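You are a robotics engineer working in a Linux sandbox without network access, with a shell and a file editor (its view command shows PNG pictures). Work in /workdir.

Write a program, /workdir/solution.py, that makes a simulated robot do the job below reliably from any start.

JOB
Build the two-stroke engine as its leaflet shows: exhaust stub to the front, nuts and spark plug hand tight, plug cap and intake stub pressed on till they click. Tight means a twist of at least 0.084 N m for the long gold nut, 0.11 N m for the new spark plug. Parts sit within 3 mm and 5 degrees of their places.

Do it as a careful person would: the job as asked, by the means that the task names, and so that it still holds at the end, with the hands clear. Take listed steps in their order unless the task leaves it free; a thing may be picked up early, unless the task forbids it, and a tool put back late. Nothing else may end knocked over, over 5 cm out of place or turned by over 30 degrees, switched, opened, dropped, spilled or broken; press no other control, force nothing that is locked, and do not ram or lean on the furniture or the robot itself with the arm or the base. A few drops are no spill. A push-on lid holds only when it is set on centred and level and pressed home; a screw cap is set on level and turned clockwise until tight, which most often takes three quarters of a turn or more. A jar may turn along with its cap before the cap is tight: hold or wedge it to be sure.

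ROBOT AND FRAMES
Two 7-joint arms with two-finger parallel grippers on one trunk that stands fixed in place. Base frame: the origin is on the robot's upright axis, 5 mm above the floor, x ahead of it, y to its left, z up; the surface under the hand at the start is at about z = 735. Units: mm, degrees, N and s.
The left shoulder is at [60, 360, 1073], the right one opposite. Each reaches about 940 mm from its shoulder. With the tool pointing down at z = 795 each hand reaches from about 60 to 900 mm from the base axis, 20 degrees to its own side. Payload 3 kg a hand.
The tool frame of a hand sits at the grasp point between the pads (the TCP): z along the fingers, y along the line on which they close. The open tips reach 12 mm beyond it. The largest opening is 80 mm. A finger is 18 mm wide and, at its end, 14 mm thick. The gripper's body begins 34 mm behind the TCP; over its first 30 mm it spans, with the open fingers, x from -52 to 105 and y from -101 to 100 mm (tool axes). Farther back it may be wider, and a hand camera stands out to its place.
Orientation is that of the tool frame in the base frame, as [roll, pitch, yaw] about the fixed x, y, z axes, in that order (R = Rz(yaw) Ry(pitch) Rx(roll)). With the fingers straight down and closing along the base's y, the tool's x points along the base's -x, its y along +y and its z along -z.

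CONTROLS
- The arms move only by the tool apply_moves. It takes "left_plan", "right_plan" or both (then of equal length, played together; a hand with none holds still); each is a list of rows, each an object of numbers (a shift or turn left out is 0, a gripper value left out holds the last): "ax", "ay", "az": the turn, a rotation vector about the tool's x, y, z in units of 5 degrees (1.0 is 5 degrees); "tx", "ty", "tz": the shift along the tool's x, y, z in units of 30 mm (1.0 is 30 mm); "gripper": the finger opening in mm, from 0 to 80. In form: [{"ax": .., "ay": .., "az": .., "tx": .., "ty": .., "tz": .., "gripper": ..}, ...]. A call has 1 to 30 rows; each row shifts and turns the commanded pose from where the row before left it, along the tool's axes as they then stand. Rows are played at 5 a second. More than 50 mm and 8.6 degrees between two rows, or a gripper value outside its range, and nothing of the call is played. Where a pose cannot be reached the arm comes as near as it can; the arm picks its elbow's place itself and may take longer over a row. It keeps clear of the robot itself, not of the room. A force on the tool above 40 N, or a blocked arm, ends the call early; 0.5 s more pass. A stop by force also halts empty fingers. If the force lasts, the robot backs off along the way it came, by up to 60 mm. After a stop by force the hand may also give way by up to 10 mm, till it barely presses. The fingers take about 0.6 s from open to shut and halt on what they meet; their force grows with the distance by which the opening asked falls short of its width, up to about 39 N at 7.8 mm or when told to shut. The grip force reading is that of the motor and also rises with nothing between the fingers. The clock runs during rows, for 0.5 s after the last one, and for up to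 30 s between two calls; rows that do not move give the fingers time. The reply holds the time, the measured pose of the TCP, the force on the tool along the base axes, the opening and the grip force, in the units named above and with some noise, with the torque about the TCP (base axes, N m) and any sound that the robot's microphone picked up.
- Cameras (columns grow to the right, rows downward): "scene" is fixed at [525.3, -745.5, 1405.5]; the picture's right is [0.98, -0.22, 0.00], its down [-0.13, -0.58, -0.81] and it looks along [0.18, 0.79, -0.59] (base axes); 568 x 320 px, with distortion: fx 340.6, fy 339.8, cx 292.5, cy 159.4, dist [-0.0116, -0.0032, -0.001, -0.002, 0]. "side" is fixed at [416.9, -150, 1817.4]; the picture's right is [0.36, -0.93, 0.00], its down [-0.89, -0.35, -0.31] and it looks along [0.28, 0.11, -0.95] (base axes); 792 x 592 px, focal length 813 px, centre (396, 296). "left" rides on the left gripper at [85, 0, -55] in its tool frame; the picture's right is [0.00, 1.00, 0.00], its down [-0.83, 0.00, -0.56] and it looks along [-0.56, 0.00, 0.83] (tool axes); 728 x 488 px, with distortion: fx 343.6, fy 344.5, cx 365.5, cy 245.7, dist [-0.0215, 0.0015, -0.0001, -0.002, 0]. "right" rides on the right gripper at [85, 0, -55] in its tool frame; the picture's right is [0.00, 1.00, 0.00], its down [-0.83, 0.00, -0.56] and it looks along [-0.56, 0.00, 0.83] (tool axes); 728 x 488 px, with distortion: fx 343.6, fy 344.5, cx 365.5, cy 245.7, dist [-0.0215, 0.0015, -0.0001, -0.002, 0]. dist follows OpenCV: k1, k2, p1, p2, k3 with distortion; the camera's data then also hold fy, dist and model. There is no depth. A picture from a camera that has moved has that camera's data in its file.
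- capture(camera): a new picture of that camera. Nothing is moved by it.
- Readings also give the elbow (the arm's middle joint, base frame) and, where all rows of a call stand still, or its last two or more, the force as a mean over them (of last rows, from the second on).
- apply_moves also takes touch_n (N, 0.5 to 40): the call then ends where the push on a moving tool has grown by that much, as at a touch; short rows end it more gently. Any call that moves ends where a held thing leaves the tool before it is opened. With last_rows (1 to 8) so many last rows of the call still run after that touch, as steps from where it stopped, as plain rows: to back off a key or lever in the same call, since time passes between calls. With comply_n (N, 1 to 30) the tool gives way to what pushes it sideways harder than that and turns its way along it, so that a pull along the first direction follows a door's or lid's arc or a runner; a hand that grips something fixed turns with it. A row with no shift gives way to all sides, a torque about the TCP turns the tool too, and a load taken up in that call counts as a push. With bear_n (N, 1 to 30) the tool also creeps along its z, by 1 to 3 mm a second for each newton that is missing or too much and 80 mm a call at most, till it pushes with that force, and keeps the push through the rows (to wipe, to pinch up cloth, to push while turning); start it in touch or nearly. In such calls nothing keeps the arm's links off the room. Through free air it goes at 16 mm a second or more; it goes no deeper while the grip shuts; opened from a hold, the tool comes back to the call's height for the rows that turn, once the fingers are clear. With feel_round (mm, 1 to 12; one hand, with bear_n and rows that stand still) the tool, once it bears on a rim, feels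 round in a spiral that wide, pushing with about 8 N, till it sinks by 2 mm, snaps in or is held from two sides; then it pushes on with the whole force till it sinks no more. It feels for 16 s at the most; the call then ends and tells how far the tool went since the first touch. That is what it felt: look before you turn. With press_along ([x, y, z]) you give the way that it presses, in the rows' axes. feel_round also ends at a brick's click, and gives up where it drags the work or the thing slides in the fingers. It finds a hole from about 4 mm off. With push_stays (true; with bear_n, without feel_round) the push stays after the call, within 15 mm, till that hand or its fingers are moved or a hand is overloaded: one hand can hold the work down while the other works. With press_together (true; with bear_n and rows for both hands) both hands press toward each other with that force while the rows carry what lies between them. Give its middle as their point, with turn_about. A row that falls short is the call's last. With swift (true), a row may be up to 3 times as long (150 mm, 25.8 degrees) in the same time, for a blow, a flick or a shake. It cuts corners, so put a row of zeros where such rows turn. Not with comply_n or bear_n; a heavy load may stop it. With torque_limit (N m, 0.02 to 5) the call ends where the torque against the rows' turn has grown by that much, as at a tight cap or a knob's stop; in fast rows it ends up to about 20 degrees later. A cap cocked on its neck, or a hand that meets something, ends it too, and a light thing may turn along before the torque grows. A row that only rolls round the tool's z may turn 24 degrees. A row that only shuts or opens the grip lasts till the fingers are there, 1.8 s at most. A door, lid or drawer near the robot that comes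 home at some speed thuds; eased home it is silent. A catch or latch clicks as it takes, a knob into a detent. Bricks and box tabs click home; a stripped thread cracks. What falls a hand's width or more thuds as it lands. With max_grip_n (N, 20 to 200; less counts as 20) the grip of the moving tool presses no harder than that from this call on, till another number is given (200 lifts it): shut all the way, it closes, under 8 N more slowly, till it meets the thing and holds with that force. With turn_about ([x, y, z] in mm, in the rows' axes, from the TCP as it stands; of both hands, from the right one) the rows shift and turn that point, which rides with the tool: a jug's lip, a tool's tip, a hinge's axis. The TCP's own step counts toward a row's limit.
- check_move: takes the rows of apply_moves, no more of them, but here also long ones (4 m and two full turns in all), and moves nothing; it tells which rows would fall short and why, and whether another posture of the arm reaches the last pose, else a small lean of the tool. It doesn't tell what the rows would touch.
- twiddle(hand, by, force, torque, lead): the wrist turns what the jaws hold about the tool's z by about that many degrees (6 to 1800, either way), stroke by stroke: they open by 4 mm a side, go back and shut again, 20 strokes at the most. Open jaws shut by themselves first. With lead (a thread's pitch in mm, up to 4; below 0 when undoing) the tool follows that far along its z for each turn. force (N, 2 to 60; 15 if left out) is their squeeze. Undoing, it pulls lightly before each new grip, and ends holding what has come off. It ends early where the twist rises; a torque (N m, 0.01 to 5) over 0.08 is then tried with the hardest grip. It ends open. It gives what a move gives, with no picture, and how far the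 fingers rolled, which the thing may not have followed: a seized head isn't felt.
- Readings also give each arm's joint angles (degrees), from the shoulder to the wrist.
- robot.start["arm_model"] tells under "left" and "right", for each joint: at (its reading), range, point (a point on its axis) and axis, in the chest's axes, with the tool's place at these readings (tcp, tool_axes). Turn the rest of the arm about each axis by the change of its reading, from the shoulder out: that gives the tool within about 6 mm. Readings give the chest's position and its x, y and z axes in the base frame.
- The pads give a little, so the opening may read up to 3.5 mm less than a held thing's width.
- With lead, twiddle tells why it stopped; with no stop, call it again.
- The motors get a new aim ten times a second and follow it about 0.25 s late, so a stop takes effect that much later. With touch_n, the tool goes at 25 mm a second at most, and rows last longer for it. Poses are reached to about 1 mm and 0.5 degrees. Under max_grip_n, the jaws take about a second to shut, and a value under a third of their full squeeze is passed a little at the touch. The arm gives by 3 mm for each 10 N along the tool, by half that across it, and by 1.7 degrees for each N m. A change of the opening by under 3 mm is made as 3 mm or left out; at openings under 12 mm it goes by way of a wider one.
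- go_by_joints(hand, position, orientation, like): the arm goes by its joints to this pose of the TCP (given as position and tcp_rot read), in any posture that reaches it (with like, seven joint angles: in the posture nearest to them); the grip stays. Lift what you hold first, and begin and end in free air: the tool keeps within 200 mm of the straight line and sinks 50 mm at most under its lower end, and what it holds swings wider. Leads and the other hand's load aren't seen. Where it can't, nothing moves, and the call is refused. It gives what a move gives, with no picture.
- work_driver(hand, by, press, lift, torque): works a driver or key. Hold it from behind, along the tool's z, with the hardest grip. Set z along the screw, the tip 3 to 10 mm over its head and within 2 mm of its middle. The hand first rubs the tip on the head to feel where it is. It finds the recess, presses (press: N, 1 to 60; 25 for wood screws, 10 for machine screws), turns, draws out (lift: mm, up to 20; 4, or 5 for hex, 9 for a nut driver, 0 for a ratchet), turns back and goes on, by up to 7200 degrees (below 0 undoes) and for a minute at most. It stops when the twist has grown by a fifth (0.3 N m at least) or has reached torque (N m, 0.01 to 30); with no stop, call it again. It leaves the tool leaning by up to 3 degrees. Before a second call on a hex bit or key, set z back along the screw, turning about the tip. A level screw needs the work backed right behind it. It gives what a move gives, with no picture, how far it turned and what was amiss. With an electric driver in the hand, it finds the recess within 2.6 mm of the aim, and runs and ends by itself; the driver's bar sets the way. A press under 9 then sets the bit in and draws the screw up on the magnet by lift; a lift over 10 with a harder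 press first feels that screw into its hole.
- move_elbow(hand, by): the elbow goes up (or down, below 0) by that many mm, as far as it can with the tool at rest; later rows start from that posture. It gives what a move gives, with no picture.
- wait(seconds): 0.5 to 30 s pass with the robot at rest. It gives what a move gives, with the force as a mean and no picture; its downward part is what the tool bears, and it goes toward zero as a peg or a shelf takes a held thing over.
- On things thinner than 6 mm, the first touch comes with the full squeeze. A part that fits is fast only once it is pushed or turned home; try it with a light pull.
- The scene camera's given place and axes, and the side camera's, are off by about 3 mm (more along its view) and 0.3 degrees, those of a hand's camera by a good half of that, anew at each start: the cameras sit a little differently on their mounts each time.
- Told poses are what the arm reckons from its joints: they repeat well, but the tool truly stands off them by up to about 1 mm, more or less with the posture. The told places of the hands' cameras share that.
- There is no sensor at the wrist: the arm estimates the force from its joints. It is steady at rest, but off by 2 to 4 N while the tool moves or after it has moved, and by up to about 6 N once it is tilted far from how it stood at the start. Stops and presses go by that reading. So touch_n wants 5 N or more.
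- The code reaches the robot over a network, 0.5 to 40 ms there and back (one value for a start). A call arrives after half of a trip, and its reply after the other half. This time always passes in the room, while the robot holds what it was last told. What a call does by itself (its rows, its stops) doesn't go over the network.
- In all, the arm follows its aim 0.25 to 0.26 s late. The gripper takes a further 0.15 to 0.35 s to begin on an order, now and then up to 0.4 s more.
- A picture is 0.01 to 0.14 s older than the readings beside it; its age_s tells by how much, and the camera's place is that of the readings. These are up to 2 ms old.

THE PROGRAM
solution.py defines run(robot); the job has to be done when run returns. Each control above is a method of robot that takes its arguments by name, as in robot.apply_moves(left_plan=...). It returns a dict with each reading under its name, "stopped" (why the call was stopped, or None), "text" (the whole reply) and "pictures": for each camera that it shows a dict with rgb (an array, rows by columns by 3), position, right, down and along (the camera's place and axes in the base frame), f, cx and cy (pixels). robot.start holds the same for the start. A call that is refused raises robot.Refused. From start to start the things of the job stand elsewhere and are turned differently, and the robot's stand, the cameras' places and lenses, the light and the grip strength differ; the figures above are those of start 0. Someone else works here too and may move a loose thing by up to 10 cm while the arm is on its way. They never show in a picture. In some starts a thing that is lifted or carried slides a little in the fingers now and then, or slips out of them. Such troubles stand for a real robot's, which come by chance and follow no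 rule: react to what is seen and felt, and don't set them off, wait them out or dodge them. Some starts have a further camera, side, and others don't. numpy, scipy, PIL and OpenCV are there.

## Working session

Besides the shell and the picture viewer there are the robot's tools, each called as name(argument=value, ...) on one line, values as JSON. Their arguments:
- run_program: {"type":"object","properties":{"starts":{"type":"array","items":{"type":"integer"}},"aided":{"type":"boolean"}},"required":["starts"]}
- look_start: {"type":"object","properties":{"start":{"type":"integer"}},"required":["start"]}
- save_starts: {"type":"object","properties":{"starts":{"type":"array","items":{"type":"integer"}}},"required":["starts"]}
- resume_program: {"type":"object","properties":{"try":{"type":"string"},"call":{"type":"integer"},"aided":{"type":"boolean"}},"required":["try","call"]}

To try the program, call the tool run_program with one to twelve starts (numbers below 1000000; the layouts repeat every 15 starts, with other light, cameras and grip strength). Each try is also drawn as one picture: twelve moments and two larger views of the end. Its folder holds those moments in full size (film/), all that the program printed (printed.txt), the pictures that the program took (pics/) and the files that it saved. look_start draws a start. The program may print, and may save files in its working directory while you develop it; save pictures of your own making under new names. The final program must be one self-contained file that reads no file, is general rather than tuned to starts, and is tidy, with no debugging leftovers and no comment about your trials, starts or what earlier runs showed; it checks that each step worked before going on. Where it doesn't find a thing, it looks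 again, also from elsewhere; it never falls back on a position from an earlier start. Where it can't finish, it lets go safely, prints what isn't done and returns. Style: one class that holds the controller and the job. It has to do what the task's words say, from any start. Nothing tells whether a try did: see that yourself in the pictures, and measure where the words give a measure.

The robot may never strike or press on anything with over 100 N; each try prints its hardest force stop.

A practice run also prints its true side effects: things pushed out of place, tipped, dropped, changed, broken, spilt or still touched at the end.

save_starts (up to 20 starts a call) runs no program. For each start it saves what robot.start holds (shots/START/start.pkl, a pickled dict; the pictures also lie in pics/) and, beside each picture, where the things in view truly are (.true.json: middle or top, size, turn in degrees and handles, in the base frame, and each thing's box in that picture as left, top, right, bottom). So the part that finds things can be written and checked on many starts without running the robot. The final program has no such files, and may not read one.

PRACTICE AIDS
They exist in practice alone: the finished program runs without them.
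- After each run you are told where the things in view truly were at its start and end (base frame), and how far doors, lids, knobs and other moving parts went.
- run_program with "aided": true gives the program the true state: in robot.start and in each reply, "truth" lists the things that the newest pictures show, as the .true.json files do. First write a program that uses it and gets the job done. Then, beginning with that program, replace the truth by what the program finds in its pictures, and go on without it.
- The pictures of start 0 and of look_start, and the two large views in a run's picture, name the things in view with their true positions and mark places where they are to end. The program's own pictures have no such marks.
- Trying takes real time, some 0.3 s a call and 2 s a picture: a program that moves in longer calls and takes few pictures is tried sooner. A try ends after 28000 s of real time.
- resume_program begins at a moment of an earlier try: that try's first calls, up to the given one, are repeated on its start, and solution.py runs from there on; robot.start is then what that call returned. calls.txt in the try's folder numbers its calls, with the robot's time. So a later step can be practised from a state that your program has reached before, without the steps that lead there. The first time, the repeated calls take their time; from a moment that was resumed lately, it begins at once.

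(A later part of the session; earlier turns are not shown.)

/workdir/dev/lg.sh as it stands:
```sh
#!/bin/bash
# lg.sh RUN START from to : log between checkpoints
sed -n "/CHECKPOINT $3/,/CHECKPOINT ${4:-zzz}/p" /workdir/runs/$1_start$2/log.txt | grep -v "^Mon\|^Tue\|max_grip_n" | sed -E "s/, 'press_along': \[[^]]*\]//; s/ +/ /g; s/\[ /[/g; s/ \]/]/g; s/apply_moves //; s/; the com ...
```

```bash
cd /workdir && W=200 dev/lg.sh 048 251 dowel | head -120; ls runs/048_start251/pics | head -80 | tr '\n' ' '
```

```text
CHECKPOINT dowel 1 call 95 clock 225.6
PLAN dowel 1 None 34s
PLAN dowel 1 None 32s
 STROKE dowel 1 right c8.8 sw2 [[-40.78 -17.86 15.57] r[74.91 44.86 -156.02], [-50.84 75.81 15.57] r[74.91 44.86 -156.02]] 21s
 #96 joints left [24. 54. 13. 66. -2. 57. -68.] [-1. 0. 1. -0. -1. -0. 0.]
 #97 joints left [32. 54. -0. 65. 11. 58. -73.] [1. -0. -1. 0. 1. 0. -1.]
 #99 joints left [-9. -34. -12. 133. -7. 81. -3.] [-0. -0. 0. 0. 0. 0. -0.]
 #100 joints left [-25. -33. 0. 133. 0. 80. -10.] [-1. -0. 1. -0. 0. 0. -0.]
 at [600.38 -478.01 756.95] yaw -39.63 tilt 0.01 score 0.75 n 723 
 hold #112 [0.2 0.29 -55.06] r[-0.02 -0.11 -29.91] 0.58/211 firm 10.0
 STROKE dowel 1 right c8.3 sw-11 [[-42.3 -18.72 14.92] r[-61.93 -42.43 156.65], [-48.47 76.69 14.93] r[-61.93 -42.43 156.65]] 20s
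 hold #116 [0.14 0.15 -55.07] r[-0.25 -0.11 -29.75] 0.70/212 firm 10.0
 hold #125 [0.14 0.16 -55.08] r[-0.29 -0.12 -29.73] 0.66/212 firm 10.0
 hold #129 [0.13 0.28 -55.07] r[-0.28 -0.11 -29.72] 0.67/213 firm 10.0
 hold #132 [0.09 0.22 -55.08] r[-0.29 -0.06 -29.71] 0.71/212 firm 10.0
 line_up ([310.95 -4.82 7.13] r[-0. -0.01 64.35], drop 0.0)
 #134 right {touch_n: 6} p[600.3, -479.3, 812.4] F[1.9, 1.1, -0.5] gap 10.0/41.1 row 3: TOUCH
 lower True 8.0 [0.97 -0.45 0.37] r[0.12 -0.38 -0.28]
 PUSHED #137 True
 LOSE #137 dowel 1 [697.78 -131.75 765.15] []
PRINT The dowel: it had to be pushed out of a tight place.
CHECKPOINT search call 137 clock 366.6
 #146 joints right [-3. 44. 30. 74. -25. 63. -151.] [-0. 0. -0. 0. 0. -0. -0.]
 #147 joints right [7. 41. 15. 74. -13. 61. -156.] [-1. 0. 1. 0. -0. -0. 0.]
 #148 joints right [18. 40. -0. 74. -2. 60. -162.] [1. 0. -2. 0. 1. 0. -1.]
 #167 joints right [18. 28. -17. 109. 30. 58. 43.] [-1. 0. 1. -0. -1. -0. 0.]
 #168 joints right [3. 27. -0. 109. 22. 55. 48.] [0. 0. -0. -0. -0. 0. 0.]
 spot #179 dowel 1 [775.63 -149.69 755.29] yaw 76.05 tilt 90.00 score 0.62 n 208
 #189 joints left [36. 45. 17. 62. -3. 90. 31.] [-0. 0. -0. -0. -0. 0. -0.]
 #190 joints left [46. 44. -0. 62. 8. 91. 25.] [-0. 0. 1. -0. -0. 0. 0.]
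 #208 joints right [-12. -34. -10. 133. -6. 80. -4.] [0. 0. -0. -0. 0. 0. -0.]
 #209 joints right [-25. -33. 0. 133. -0. 80. -10.] [1. 0. -1. -0. -0. 0. 0.]
 spot #265 dowel 1 [344.02 -762.23 755.14] yaw -4.13 tilt 90.00 score 0.64 n 188
 TRUE []
PRINT The dowel: it could not be found.
CHECKPOINT search call 265 clock 714.5
 #276 joints right [6. 42. 17. 74. -15. 61. -155.] [-1. -0. 1. 0. -0. -0. -0.]
 #277 joints right [18. 40. -0. 75. -2. 60. -161.] [-1. 0. 2. -1. -1. 1. 0.]
 spot #298 dowel 1 [773.52 -53.96 755.14] yaw 39.50 tilt 78.57 score 0.77 n 57
 TRUE []
PLAN dowel 1 None 75s
PLAN dowel 1 right c19 det2 tilt 12 grip 90 w15 yaw 179 turn -59 span 690 open 25 107s
PLAN head right c10 det1 tilt 12 grip 12 w34 yaw -177 turn -72 span 698 open 44 0s
 #299 joints right [44. 17. -16. 130. -10. 34. 97.] [-1. -0. 1. -0. -0. 0. 0.]
 #300 joints right [27. 16. 1. 130. -18. 35. 102.] [0. 0. -0. 0. 0. -0. -0.]
 #302 joints right [26. 59. 0. 60. -7. 51. 27.] [0. -0. -0. 0. -0. -0. 0.]
 at [795.94 -7.46 749.87] yaw -86.77 tilt 0.05 score 0.84 n 1657 turn err -0.2
 hold #312 [-3.43 0.42 -25.61] r[-9.53 9.41 -89.72] 0.74/451 LOOSE 33.8
 #315 joints right [23. 29. 15. 119. 6. 26. -60.] [0. -0. -0. 0. -0. -0. 0.]
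 #316 joints right [41. 28. -3. 118. 23. 28. -72.] [-2. -0. 2. 0. -2. -0. 1.]
 hold #318 [-3.41 0.4 -25.61] r[-9.5 9.37 -89.88] 0.81/456 firm 33.8
 hold #325 [-3.4 0.4 -25.6] r[-9.46 9.35 -89.87] 0.81/456 firm 33.8
 line_up ([-160. -185. 0.] r[0. -0. 103.98], drop 0.0)
 #326 right {touch_n: 6} p[539.9, 21.4, 775.1] F[2.1, -0.8, 0.4] gap 33.8/40.6 row 4: TOUCH
 lower True 8.0 [0.18 0.87 -0.49] r[0.03 -0.04 0.07]
PLAN dowel 1 left c10 det0 tilt 44 grip 35 w10.5 yaw -89 turn 124 span 704 open 20 1s
 #332 joints right [-11. -34. -11. 133. -6. 80. -4.] [1. -0. -1. -0. -0. 0. 0.]
 #333 joints right [-25. -33. 0. 133. 0. 80. -10.] [1. 0. -1. -0. -1. 0. 0.]
 LOSE #337 dowel 1 [773.52 -53.96 755.14] []
PRINT The dowel: it was no longer at its place.
CHECKPOINT search call 337 clock 924.8
 #348 joints left [22. 54. 16. 55. -20. 53. -162.] [-0. 0. 1. -0. -0. 0. 0.]
 #349 joints left [30. 53. 0. 56. -5. 52. -167.] [-1. 0. 2. -0. -1. -0. 1.]
 #351 joints left [-9. -35. -13. 133. -7. 80. -3.] [-0. 0. 0. 0. 0. 0. -0.]
 #352 joints left [-25. -34. -0. 134. -0. 80. -10.] [-1. 0. 0. -0. 0. 0. -0.]
 #359 joints right [4. 51. 18. 72. -19. 54. -155.] [-0. -0. 1. -0. -0. 0. 0.]
 #360 joints right [16. 50. 0. 73. -2. 53. -162.] [-0. -0. 0. 0. -0. -0. 0.]
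 #373 joints right [45. 26. -28. 101. 20. 56. 88.] [-1. -0. 1. -0. -0. 0. 0.]
 #374 joints right [33. 24. -14. 101. 13. 55. 93.] [0. 0. -0. -0. 0. 0. -0.]
 #375 joints right [20. 23. 0. 102. 6. 54. 97.] [2. 0. -2. -0. 1. 0. -1.]
 #379 joints right [-10. -34. -12. 134. -7. 80. -4.] [-0. -0. 0. 0. 0. -0. -0.]
 #380 joints right [-25. -34. -0. 134. 0. 80. -10.] [-0. -0. 0. -0. 0. 0. 0.]
 #386 joints left [14. 61. 11. 63. -25. 40. -146.] [-1. 0. 1. -0. -1. 0. 0.]
 #387 joints left [21. 60. 0. 63. -11. 38. -152.] [-1. -0. 1. 0. -2. 0. 1.]
 spot #390 dowel 1 [776.39 -146.88 755.71] yaw 59.58 tilt 90.00 score 0.55 n 205
 #401 joints left [62. 39. -16. 80. -10. 53. 66.] [1. 0. -1. -0. 0. -0. -0.]
 #402 joints left [50. 38. 0. 80. -22. 54. 72.] [0. -0. -0. 0. 0. -0. 0.]
 #406 joints left [22. 38. 15. 80. 3. 54. -53.] [-1. 0. 1. -0. -1. 0. 0.]
 #407 joints left [34. 37. -0. 79. 14. 55. -59.] [-1. 0. 2. -0. -1. 0. 0.]
 #418 joints left [-8. -34. -13. 133. -7. 80. -3.] [-0. 0. 0. -0. 0. 0. -0.]
 #419 joints left [-25. -33. -0. 134. 0. 80. -10.] [1. 0. -0. -0. -0. 0. 0.]
 #460 joints left [0. 38. 13. 98. -17. 47. -57.] [0. -0. -0. 0. 0. -0. -0.]
 #461 joints left [12. 37. -0. 98. -6. 46. -64.] [0. 0. -0. -0. 0. -0. -0.]
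 spot #476 dowel 1 [358.79 -759.64 755.12] yaw -11.06 tilt 90.00 score 0.63 n 190
 TRUE []
PRINT The dowel: it could not be found.
Traceback (most recent call last):
 File "solution.py", line 2239, in run
 for n in list(SEATS)[len(s.fitted):UPTO]: s.install(n)
 ~~~~~~~~~^^^
 File "solution.py", line 2221, in _install
 return EngineBuilder.install(s, n)
 ~~~~~~~~~~~~~~~~~~~~~^^^^^^
 File "solution.py", line 2125, in install
 self.persist(self.place, name)
 ~~~~~~~~~~~~^^^^^^^^^^^^^^^^^^
 File "solution.py", line 2118, in persist
 return step(name)
 File "solution.py", line 2046, in place
 self.search(name)
 ~~~~~~~~~~~^^^^^^
 File "solution.py", line 2228, in _search
 if s.nsearch >= 2: raise RuntimeError(search failed twice)
 ^^^^^^^^^^^^^^^^^^^^^^^^^^^^^^^^^^^^^^^^^
RuntimeError: search failed twice

PRINT FAILED RuntimeError(search failed twice)
PRINT fitted 0
118_left.json 118_left.png 129_right.json 129_right.png 131_right.json 131_right.png 133_right.json 133_right.png 137_right.json 137_right.png 142_right.json 142_right.png 152_right.json 152_right.png 157_right.json 157_right.png 160_right.json 160_right.png 169_right.json 169_right.png 172_right.json 172_right.png 180_right.json 180_right.png 184_right.json 184_right.png 187_right.json 187_right.png 191_right.json 191_right.png 194_right.json 194_right.png 199_right.json 199_right.png 204_right.json 204_right.png 209_right.json 209_right.png 213_right.json 213_right.png 220_left.json 220_left.png 223_left.json 223_left.png 228_left.json 228_left.png 231_left.json 231_left.png 235_left.json 235_left.png 238_left.json 238_left.png 241_left.json 241_left.png 248_right.json 248_right.png 251_right.json 251_right.png 254_right.json 254_right.png 258_right.json 258_right.png 261_right.json 261_right.png 264_right.json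 264_right.png 267_right.json 267_right.png 271_right.json 271_right.png 275_right.json 275_right.png 281_left.json 281_left.png 286_left.json 286_left.png 290_left.json 290_left.png 294_left.json 294_left.png 
```

View /workdir/runs/048_start251/film.png

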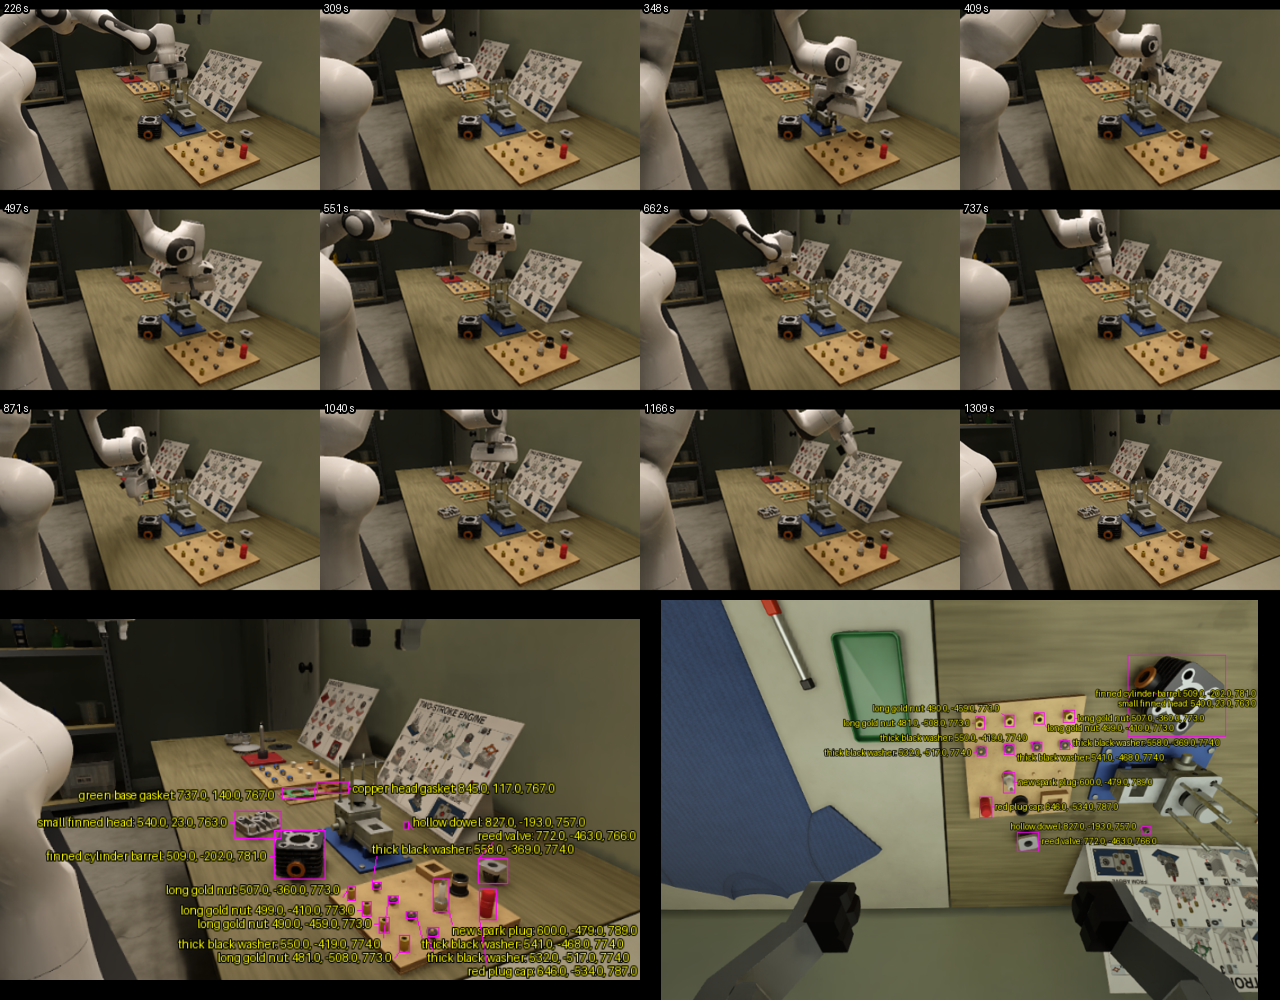

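```bash
cd /workdir && cat dev/mont.py | head -30; grep -n "capture" runs/048_start251/calls.txt | head -30; sed -n 1,5p runs/048_start251/calls.txt
```

```text
import sys,cv2,numpy as np,os
# usage: mont.py out cols scale rot files...
out,cols,sc,rot=sys.argv[1],int(sys.argv[2]),float(sys.argv[3]),int(sys.argv[4])
ims=[]
for f in sys.argv[5:]:
    crop=None
    if '@' in f: f,c=f.split('@'); crop=[int(v) for v in c.split(',')]
    m=cv2.imread(f)
    if crop: m=m[crop[1]:crop[3],crop[0]:crop[2]]
    if rot: m=m[::-1,::-1]
    m=cv2.resize(m,None,fx=sc,fy=sc,interpolation=cv2.INTER_CUBIC if sc>1 else cv2.INTER_AREA)
    cv2.putText(m,'/'.join(f.split('/')[-3::2]) if 'pics' in f else os.path.basename(f),(4,14),0,0.45,(0,255,255),1)
    ims.append(m)
H=max(m.shape[0] for m in ims);W=max(m.shape[1] for m in ims)
ims=[np.pad(m,((0,H-m.shape[0]),(0,W-m.shape[1]),(0,0))) for m in ims]
while len(ims)%cols: ims.append(ims[0]*0)
cv2.imwrite('/workdir/view/'+out+'.png',np.vstack([np.hstack(ims[k:k+cols]) for k in range(0,len(ims),cols)]))
5:5 11.1 s capture
8:8 14.4 s capture
11:11 18.2 s capture
14:14 22.9 s capture
17:17 27.2 s capture
20:20 30.6 s capture
23:23 34.5 s capture
28:28 44.0 s capture
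31:31 47.4 s capture
34:34 51.0 s capture
37:37 55.6 s capture
40:40 59.6 s capture
43:43 63.1 s capture
46:46 67.1 s capture
49:49 101.6 s capture
53:53 107.5 s capture
59:59 145.4 s capture
61:61 146.4 s capture
65:65 158.9 s capture
67:67 162.9 s capture
71:71 168.2 s capture
79:79 180.7 s capture
82:82 185.5 s capture
85:85 189.2 s capture
92:92 221.8 s capture
95:95 225.6 s capture
104:104 272.2 s capture
106:106 274.8 s capture
108:108 276.7 s capture
112:112 280.2 s capture
1 6.6 s apply_moves
2 7.8 s apply_moves
3 9.8 s apply_moves
4 11.0 s apply_moves
5 11.1 s capture
```

```bash
cd /workdir && P=runs/048_start251/pics; python dev/mont.py a 3 0.7 0 $P/137_right.png $P/142_right.png $P/152_right.png $P/169_right.png $P/172_right.png $P/180_right.png $P/184_right.png $P/187_right.png $P/191_right.png $P/194_right.png $P/199_right.png $P/204_right.png; sed -n 112,128p runs/048_start251/calls.txt
```

```text
112 280.2 s capture
113 308.8 s apply_moves
114 310.6 s apply_moves
115 311.8 s apply_moves
116 311.8 s capture
117 320.9 s apply_moves
118 321.8 s apply_moves
119 325.1 s apply_moves
120 331.7 s apply_moves
121 334.4 s apply_moves
122 335.4 s apply_moves
123 337.5 s apply_moves
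124 339.1 s apply_moves
125 339.1 s capture
126 348.3 s apply_moves
127 350.0 s apply_moves
128 351.2 s apply_moves
```

View /workdir/view/a.png

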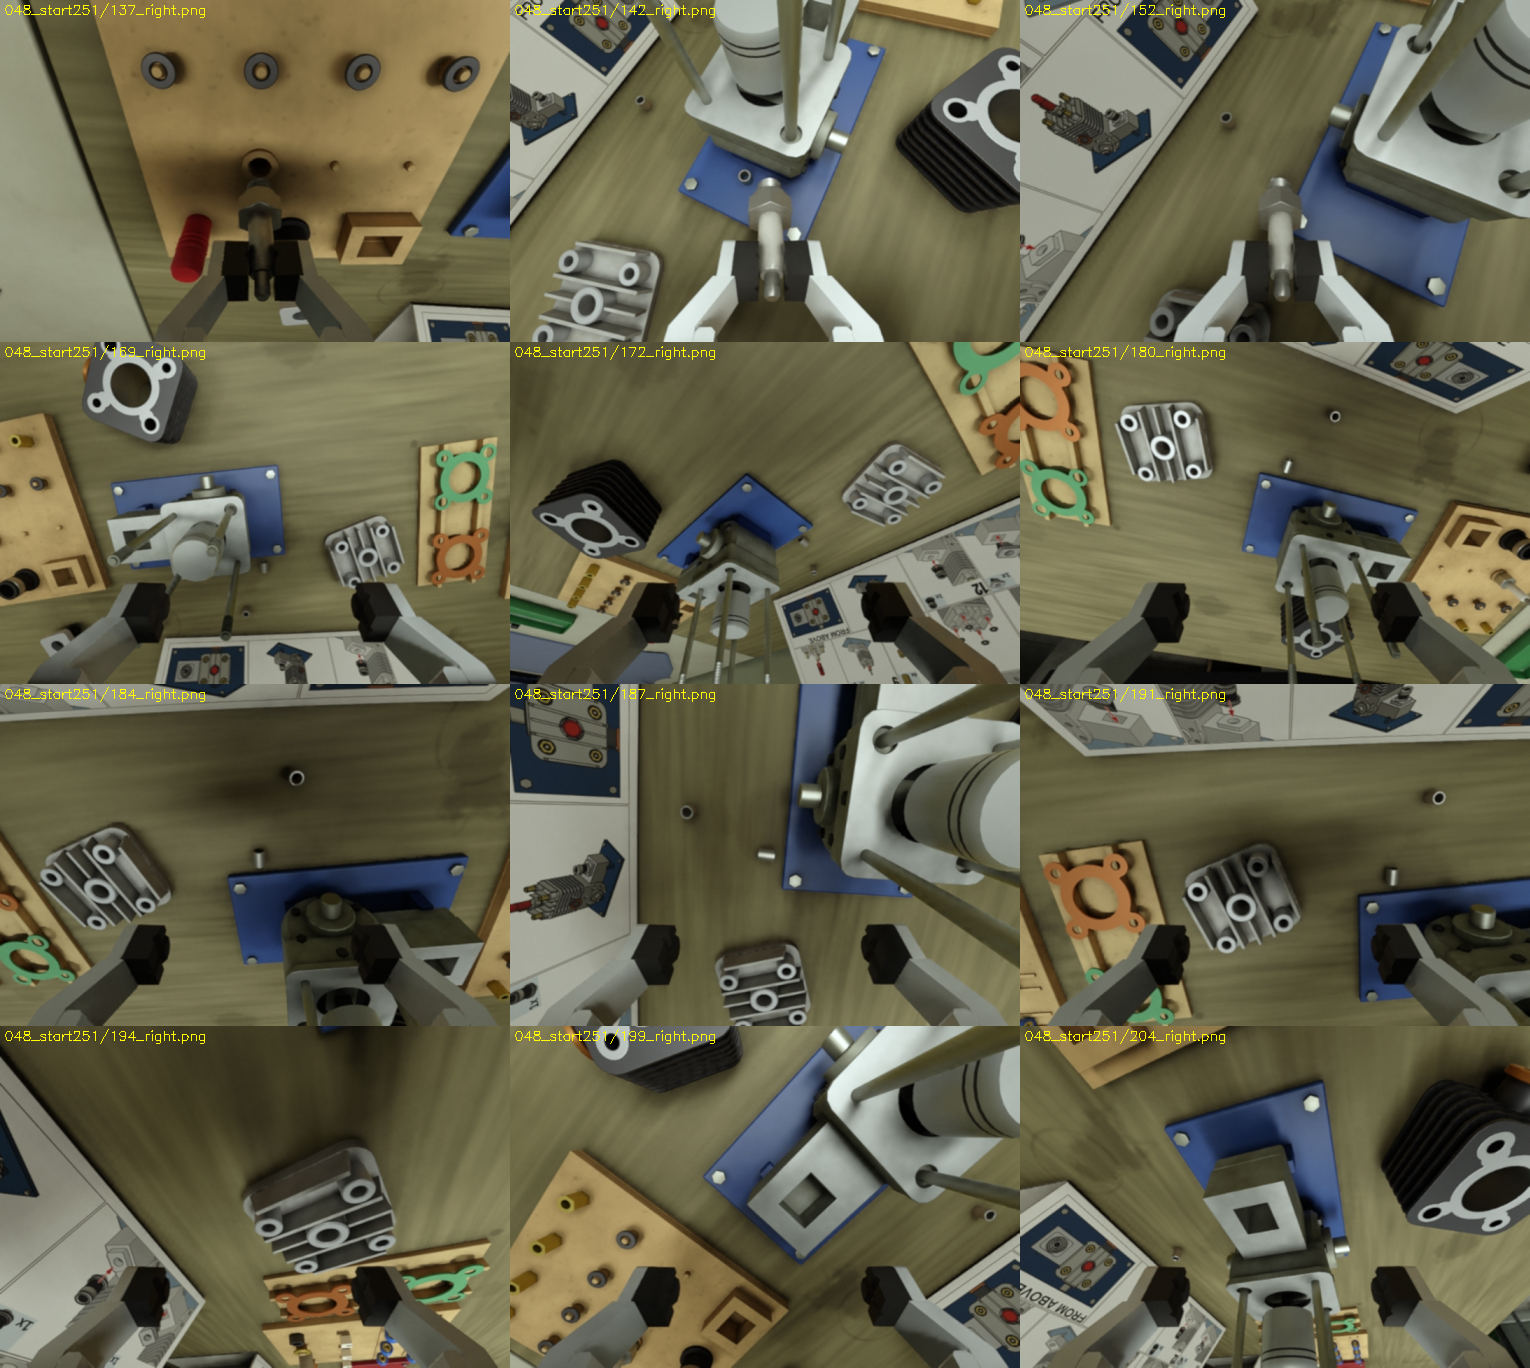

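```bash
cd /workdir && cat src/55_survey.py
```

```text
    def sight(self, hand, point, heading, pitch, distance):
        """The tool pose that has a point in the middle of the hand's picture."""
        camera = self.camera_in_tool[hand]
        return pose(*point, heading) @ DOWN @ twist(turn=(0, pitch, 0)) @ twist(-carry(camera, UP * distance))

    def look_from(self, hand, frame):
        frame = self.within_reach(hand, frame)
        lift = self.lift_needed(self.terrain(), hand, frame, [80], AMPLE) + 18
        self.make_way_for(hand)
        self.travel(hand, self.within_reach(hand, raised(frame, max(0.0, lift))), gap=80)
        return self.look(hand)

    def look_at(self, point, distance, count, but=None):
        """Pictures of a point from several sides, by the hand that gets them most easily."""
        terrain, choices = self.terrain(but), []
        in_the_open = height_at(terrain(0), point) < point[2] + 40
        for hand in HANDS:
            frames = np.array([self.sight(hand, point, heading, pitch, distance * farther) for farther in (1, 1.5)
                               for heading in range(0, 360, 20) for pitch in (20, 5, -10, -25)])
            frames = frames[frames[:, 2, 3] > self.bench + min(distance - 100, 90)]
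            frames = frames[np.isfinite(self.strain(hand, frames))]
            rays = (frames @ self.camera_in_tool[hand])[:, :3, 3] - point
            lines = point + np.linspace(0.12, 1, 60)[:, None, None] * rays
            cost = (self.strain(hand, frames) / 2 + 4 * norm(rays, axis=1) / distance - 4 * unit(rays)[:, 2]
                    + norm(frames[:, :3, 0] - self.tool(hand)[:3, 0], axis=1) / 2
                    + 6 * in_the_open * (height_at(terrain(NEAR), lines) > lines[..., 2]).any(0)
                    + np.clip(self.lift_needed(terrain, hand, frames, [80], AMPLE) + 18, 0, 60) / 6)
            total, chosen = norm(self.tool(hand)[:3, 3] - point) / 250, []
            for _ in range(count * (len(frames) > 0)):
                best = cost.argmin()
                total += cost[best]
                chosen.append(frames[best])
                cost = cost + 10 * np.maximum(0, 0.6 - norm(unit(rays) - unit(rays[best]), axis=1))
            choices += [(total, hand, chosen)] * bool(chosen)
        _, hand, chosen = min(choices, key=lambda choice: choice[0], default=(0, None, []))
        return [self.look_from(hand, frame) for frame in chosen]

    def tour(self, hand):
        """Pictures of one hand's half of the bench, and of the crankcase from several sides."""
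        side, case = SIDE[hand], self.things["crankcase"].frame[:3, 3]
        stops = [((-130, 300 * side - 60, 0), 0, 18, 340), ((-130, 60 * side - 60, 0), 20, 18, 340),
                 ((0, 0, 110), -10, -20, 250), ((0, 0, 110), 85, -15, 250),
                 ((130, 80 * side - 60, 0), 130, 34, 380), ((130, 330 * side - 60, 0), 140, 34, 340),
                 ((0, 300 * side - 60, 0), 80, 10, 320)]
        return [self.look_from(hand, self.sight(hand, case + offset, -side * heading, pitch, distance))
                for offset, heading, pitch, distance in stops]

    # ---- finding things

    def register(self, name, thing, views=()):
        thing.names, self.things[name] = (name,), thing
        self.missing.pop(name, None)
        for view in views:
            view.blockers = [entry for entry in view.blockers if entry[0] != name] + [(name, thing.model, thing.frame)]

    def find_crankcase(self, views):
        found, frames = [], [pose(0, 0, self.bench, yaw) for yaw in range(-135, -44, 3)]
        for view in views:
            for _, frame in sightings(CRANKCASE, frames, [view], (700, 0), (300, 550), 3.5, 3):
                found.append(guess(CRANKCASE, frame, [10, 10, 10, 0.003, 0.003, 5]))
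                fit(found[-1:], [view], (8, 4, 2))
        return max((case for case in found if case.score > 0.68 and case.seen > 200), key=evidence_for, default=None)

    def find_fixture(self, name, views):
        """Find a holder or the leaflet near its usual place. A holder that was pushed has taken its parts along."""
        (model, lean, place, reaches), case = FIXTURES[name], self.things["crankcase"].frame
        frames = [pose(0, 0, self.bench, yaw_of(case) + yaw) @ lean for yaw in range(-39, 40, 3)]
        for view in views:
            view.blockers = [entry for entry in view.blockers if entry[0] != name]
        found = [resting(model, frame, [20, 20, 1, 0.003, 0.003, 5])
                 for _, frame in sightings(model, frames, views, carry(case, place)[:2], (220, 220), 2.5, 5)]
        for thing in found:
            fit([thing], views, reaches)
        if not (best := max((thing for thing in found if thing.score > 0.5), key=merit_of, default=None)):
            return
        for part, (holder, place) in HOLDERS.items():
            if holder == name and {part, name} <= set(self.things):
                on_holder = inverse(self.things[name].frame) @ self.things[part].frame
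                if norm(on_holder[:3, 3] - place) < 5:
                    self.things[part].frame = best.frame @ on_holder
        self.register(name, best, views)

    def match(self, name, frame, views, reaches=(5, 3, 2), sink=0.1, lean=LEVEL):
        """The named part, fitted to the views from a frame on, which may be off by about sink mm and lean degrees."""
        part = kind_of(name)
        spin = 0.01 if part.period == ROUND and abs(frame[2, 2]) > 0.999 else 4
        thing = resting(part.model, frame, [4, 4, sink, lean, lean, spin], (name,))
        fit([thing], best_views(views, thing, 8 if part.model is BARREL else 4), reaches)
        thing.frame = raised(thing.frame, max(0.0, self.bench - carry(thing.frame, part.model.skin)[:, 2].min()))
        return thing

    def best_twin(self, name, thing, views):
        """Of the turns of a fitted part that look much alike, the one that the views bear out best."""
        return max((self.match(name, thing.frame @ twin, views, (5, 3, 2), *thing.slack[2:4])
                    for twin in kind_of(name).twins), key=evidence_for)

    def ground_for(self, name, ceiling=np.inf):
        """The map of what a part may come to rest on. A heavy one knocks loose parts away."""
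        loose = set(SEATS) - set(self.fitted) if name in ("barrel", "head") else {name}
        return terrain_of(self.all_but(loose), self.bench, ceiling)(0)

    def level_fits(self, name, views, centre, half):
        """Fits of the named part where it would rest level on the bench or on a known thing."""
        part, grounds = kind_of(name), (self.ground_for(name), self.ground_for(name, self.bench + 28))
        tops = self.terrain(but="leaflet")(0)[::5, ::5]
        known_edges = KDTree(np.vstack([carry(thing.frame, thing.model.points) for thing in self.things.values()]))
        cell = float(np.clip(part.model.radius / 18, 1.0, 2.5))

        def plausible(frame):
            nearby = shifted(frame, [(x, y, 0) for x in (-2, 2) for y in (-2, 2)])
            on_known_edges = np.mean(known_edges.query(carry(frame, part.model.points))[0] < 3)
            depths = [depth_in(heights, nearby, part.model.skin) for heights in grounds]
            return np.abs(depths).min() < 1.5 and on_known_edges < 0.6

        for rests, level in product(part.rests[:1 if part.face else None], np.unique(tops)):
            places = 5 * np.argwhere(tops == level) + MAP_CORNER
            places = places[(np.abs(places - centre) <= half).all(1)]
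            if len(places) < 30:
                continue
            low, high = places.min(0), places.max(0)
            seen = sightings(part.model, raised(rests, level), views, (low + high) / 2, (high - low) / 2, cell, 40)
            for frame in [frame for score, frame in seen if score > 0.17 and plausible(frame)][:6]:
                thing = self.match(name, frame, views)
                yield self.best_twin(name, thing, views) if part.period >= 180 and thing.score > PRESENT else thing

    def odd_fits(self, name, views, oddness, centre, half, count):
        """Fits of a part that may lie anyhow, at so many of the places where something unknown shows."""
        part, heights = kind_of(name), self.ground_for(name)
        model, chance = part.model, np.random.default_rng(0)
        points = chance.permutation(model.skin)[:150]
        grid = centre + np.dstack(np.mgrid[-half[0]:half[0]:2, -half[1]:half[1]:2])
        ground = cv2.GaussianBlur(oddness(np.dstack([grid, height_at(heights, grid) + 4])), (0, 0), model.radius / 4)
        ground -= 0.8 * cv2.GaussianBlur(ground, (0, 0), model.radius)
        peaks = (ground == cv2.dilate(ground, np.ones((9, 9)))) & (ground > 0.07)

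        def tossed(frames, leans, scatter):
            steps = chance.normal(0, scatter, (len(frames), 6)) * np.r_[[model.radius / 4] * 3, 1, 1, 8]
            steps[:, 3:5] *= 2 * leans[:, None]
            frames = shifted(frames @ twist(model.middle), steps[:, :3])
            frames[:, :3, :3] = Rotation.from_rotvec(steps[:, 3:], degrees=True).as_matrix() @ frames[:, :3, :3]
            frames = frames @ twist(-model.middle)
            frames = raised(frames, depth_in(heights, frames, points))
            return frames, oddness(placed(frames, points)).mean(1)

        def judged(frame, lean):
            return rescored(self.match(name, frame, views, (8, 4, 2), 0.3 + lean / 3, lean), oddness)

        for place in grid[peaks][np.argsort(-ground[peaks])[:count]]:
            frames = np.vstack([chance.choice(rests, 4800 // len(part.rests)) for rests in part.rests])
            leans = chance.choice([LEVEL, ASLANT], len(frames))
            frames, rates = tossed(shifted(frames, (*place, 0) - placed(frames, [model.middle])[:, 0]), leans, 1)
            best = np.argsort(-rates)[:60]
            frames, rates, leans = frames[best], rates[best], leans[best]
            for scatter in np.geomspace(0.6, 0.15, 60):
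                trials, rated = tossed(frames, leans, scatter)
                frames[rated > rates], rates = trials[rated > rates], np.maximum(rated, rates)
            yield rescored(self.best_twin(name, max(map(judged, frames, leans), key=merit_of), views), oddness)

    def fits_round(self, name, thing, views):
        """Fits of a part from many starts round a rough one: lying as that one does, or in any way that it can rest."""
        part, heights, chance = kind_of(name), self.ground_for(name), np.random.default_rng(0)
        middle, scatter = middle_of(thing), [part.model.radius / 2] * 2 + [0, 25]
        for *shift, yaw in chance.normal(0, np.linspace(0, scatter, 200)):
            start = pose(*middle + shift, yaw) @ shifted(thing.frame, -middle)
            yield self.match(name, start, views, (6, 3, 2), *thing.slack[2:4])
            for rest in map(chance.choice, part.rests):
                start = shifted(rest, middle + shift - carry(rest, part.model.middle))
                yield self.match(name, raised(start, depth_in(heights, start, part.model.skin)), views, (6, 3, 2))

    def unclaimed(self, name, fits):
        """Those fits of a part that lie neither on another loose part nor on what stood there from the first."""
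        others = [thing for other, thing in self.things.items() if other in SEATS and other not in [name, *self.fitted]]
        for thing in fits:
            middle, radius = middle_of(thing), thing.model.radius
            if norm(middle - self.first_places.get(name, middle)) > radius:
                if merit_of(self.match(name, thing.frame, self.first_views, (2,))) > max(0.3, thing.score - 0.25):
                    continue
            if all(norm(middle - middle_of(other)) > min(radius, other.model.radius) / 2 for other in others):
                yield thing

    def likeliest(self, name, fits, views, centre, half, count):
        """The best few of some fits of a part and of those at whatever else stands out round a place."""
        oddness = oddness_in(views, name)
        fits = [rescored(thing, oddness) for thing in fits]
        fits += self.odd_fits(name, views, oddness, centre, half, 2 * count - 1)
        return [thing for thing in best_apart(self.unclaimed(name, fits), count) if thing.score > LIKELY]

    def spot(self, name, views, centre, half):
        """The best fit of a part round a place: a sure one, or else the best that closer looks give."""
        doubtful = []
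        for thing in self.unclaimed(name, self.level_fits(name, views, centre, half)):
            if thing.score > SURE and thing.seen > len(thing.model.points) and abs(thing.frame[2, 2]) > 0.9999:
                return thing
            doubtful.append(thing)
        best, seen_in = NOTHING, views
        for thing in self.likeliest(name, doubtful, views, centre, half, 4):
            if best.score > SURE + 0.1:
                break
            middle, reach = middle_of(thing), thing.model.radius + 15
            if not (closer := self.look_at(middle, min(95 + 2 * reach, 190), 2)):
                continue
            for again in self.likeliest(name, self.fits_round(name, thing, closer), closer, middle[:2], [reach] * 2, 1):
                best, seen_in = (again, closer) if again.score > best.score else (best, seen_in)
        return self.best_twin(name, best, seen_in + views) if best.model is BARREL else best

    def on_its_holder(self, name, views):
        """Find a part at the place that the kit has for it. Tells whether it is there."""
        holder, place = HOLDERS.get(name, (None, None))
        if holder in self.things:
            thing = self.match(name, self.things[holder].frame @ pose(*place), views)
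            if LIKELY < thing.score <= FOUND:
                thing = self.match(name, thing.expected, self.look_at(middle_of(thing), 190, 2))
            if thing.score > FOUND and thing.seen > len(thing.model.points) / 2:
                self.register(name, thing, views)
        return name in self.things

    def search(self, name):
        """Find a part that is not where it was: round that place first, then on the whole bench."""
        place, case, best = self.missing[name], self.things["crankcase"].frame[:2, 3], NOTHING
        self.sought = name
        if place is not None:
            best = self.spot(name, self.look_at(np.append(place[:2], self.bench), 330, 3), place[:2], (190, 190))
        if best.score < SURE:
            views = self.tour("left") + self.tour("right")
            if name in HOLDERS:
                self.find_fixture(HOLDERS[name][0], views)
            if self.on_its_holder(name, views):
                return
            best = max(best, self.spot(name, views, case - (50, 50), (400, 600)), key=lambda thing: thing.score)
        strayed = norm(middle_of(best) - place) if best.model and place is not None else 0.0
        if best.score < np.interp(strayed, (300, 500), (FOUND - 0.05, SURE + 0.05)):
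            raise Setback("it could not be found")
        self.register(name, best)

    def survey(self):
        """Find the crankcase, true up the hand cameras on it, and find all the rest round it."""
        views = [self.look(hand, self.robot.start["pictures"][hand]) for hand in HANDS]
        case = self.find_crankcase(views)
        for hand, out in product(HANDS, (150, 400)):
            high = pose(480, out * SIDE[hand], self.bench + 390) @ DOWN
            case = case or self.find_crankcase([self.look_from(hand, high)])
        if case is None:
            raise Setback("the crankcase could not be found")
        self.register("crankcase", case, views)
        self.bench = case.frame[2, 3]
        self.register("leaflet", guess(BEHIND_CRANKCASE, case.frame, np.ones(6)))
        views += self.tour("left") + self.tour("right")
        mounts = [self.mounts[hand] for hand in HANDS]
        fit([case], views, (12, 7, 4), mounts)
        self.bench = case.frame[2, 3]
        for view in views:
            view.blockers = view.blockers[:1] + [("crankcase", CRANKCASE, case.frame)]
        for name in FIXTURES:
            self.find_fixture(name, views)
        fit([self.things[name] for name in ("crankcase", "board", "rack") if name in self.things],
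            views, (3, 2, 2), mounts + [view.sway for view in views])
        self.bench = case.frame[2, 3]
        self.missing = dict.fromkeys(SEATS)
        strays = [name for name in SEATS if not self.on_its_holder(name, views)]
        for name in sorted(strays, key=lambda name: -kind_of(name).model.radius):
            if (thing := self.spot(name, views, case.frame[:2, 3] - (0, 50), (350, 520))).score > SURE:
                self.register(name, thing, views)
        for name in list(self.missing):
            with suppress(Setback):
                self.search(name)
        self.first_views, self.first_places = views, {name: middle_of(thing) for name, thing in self.things.items()}
```

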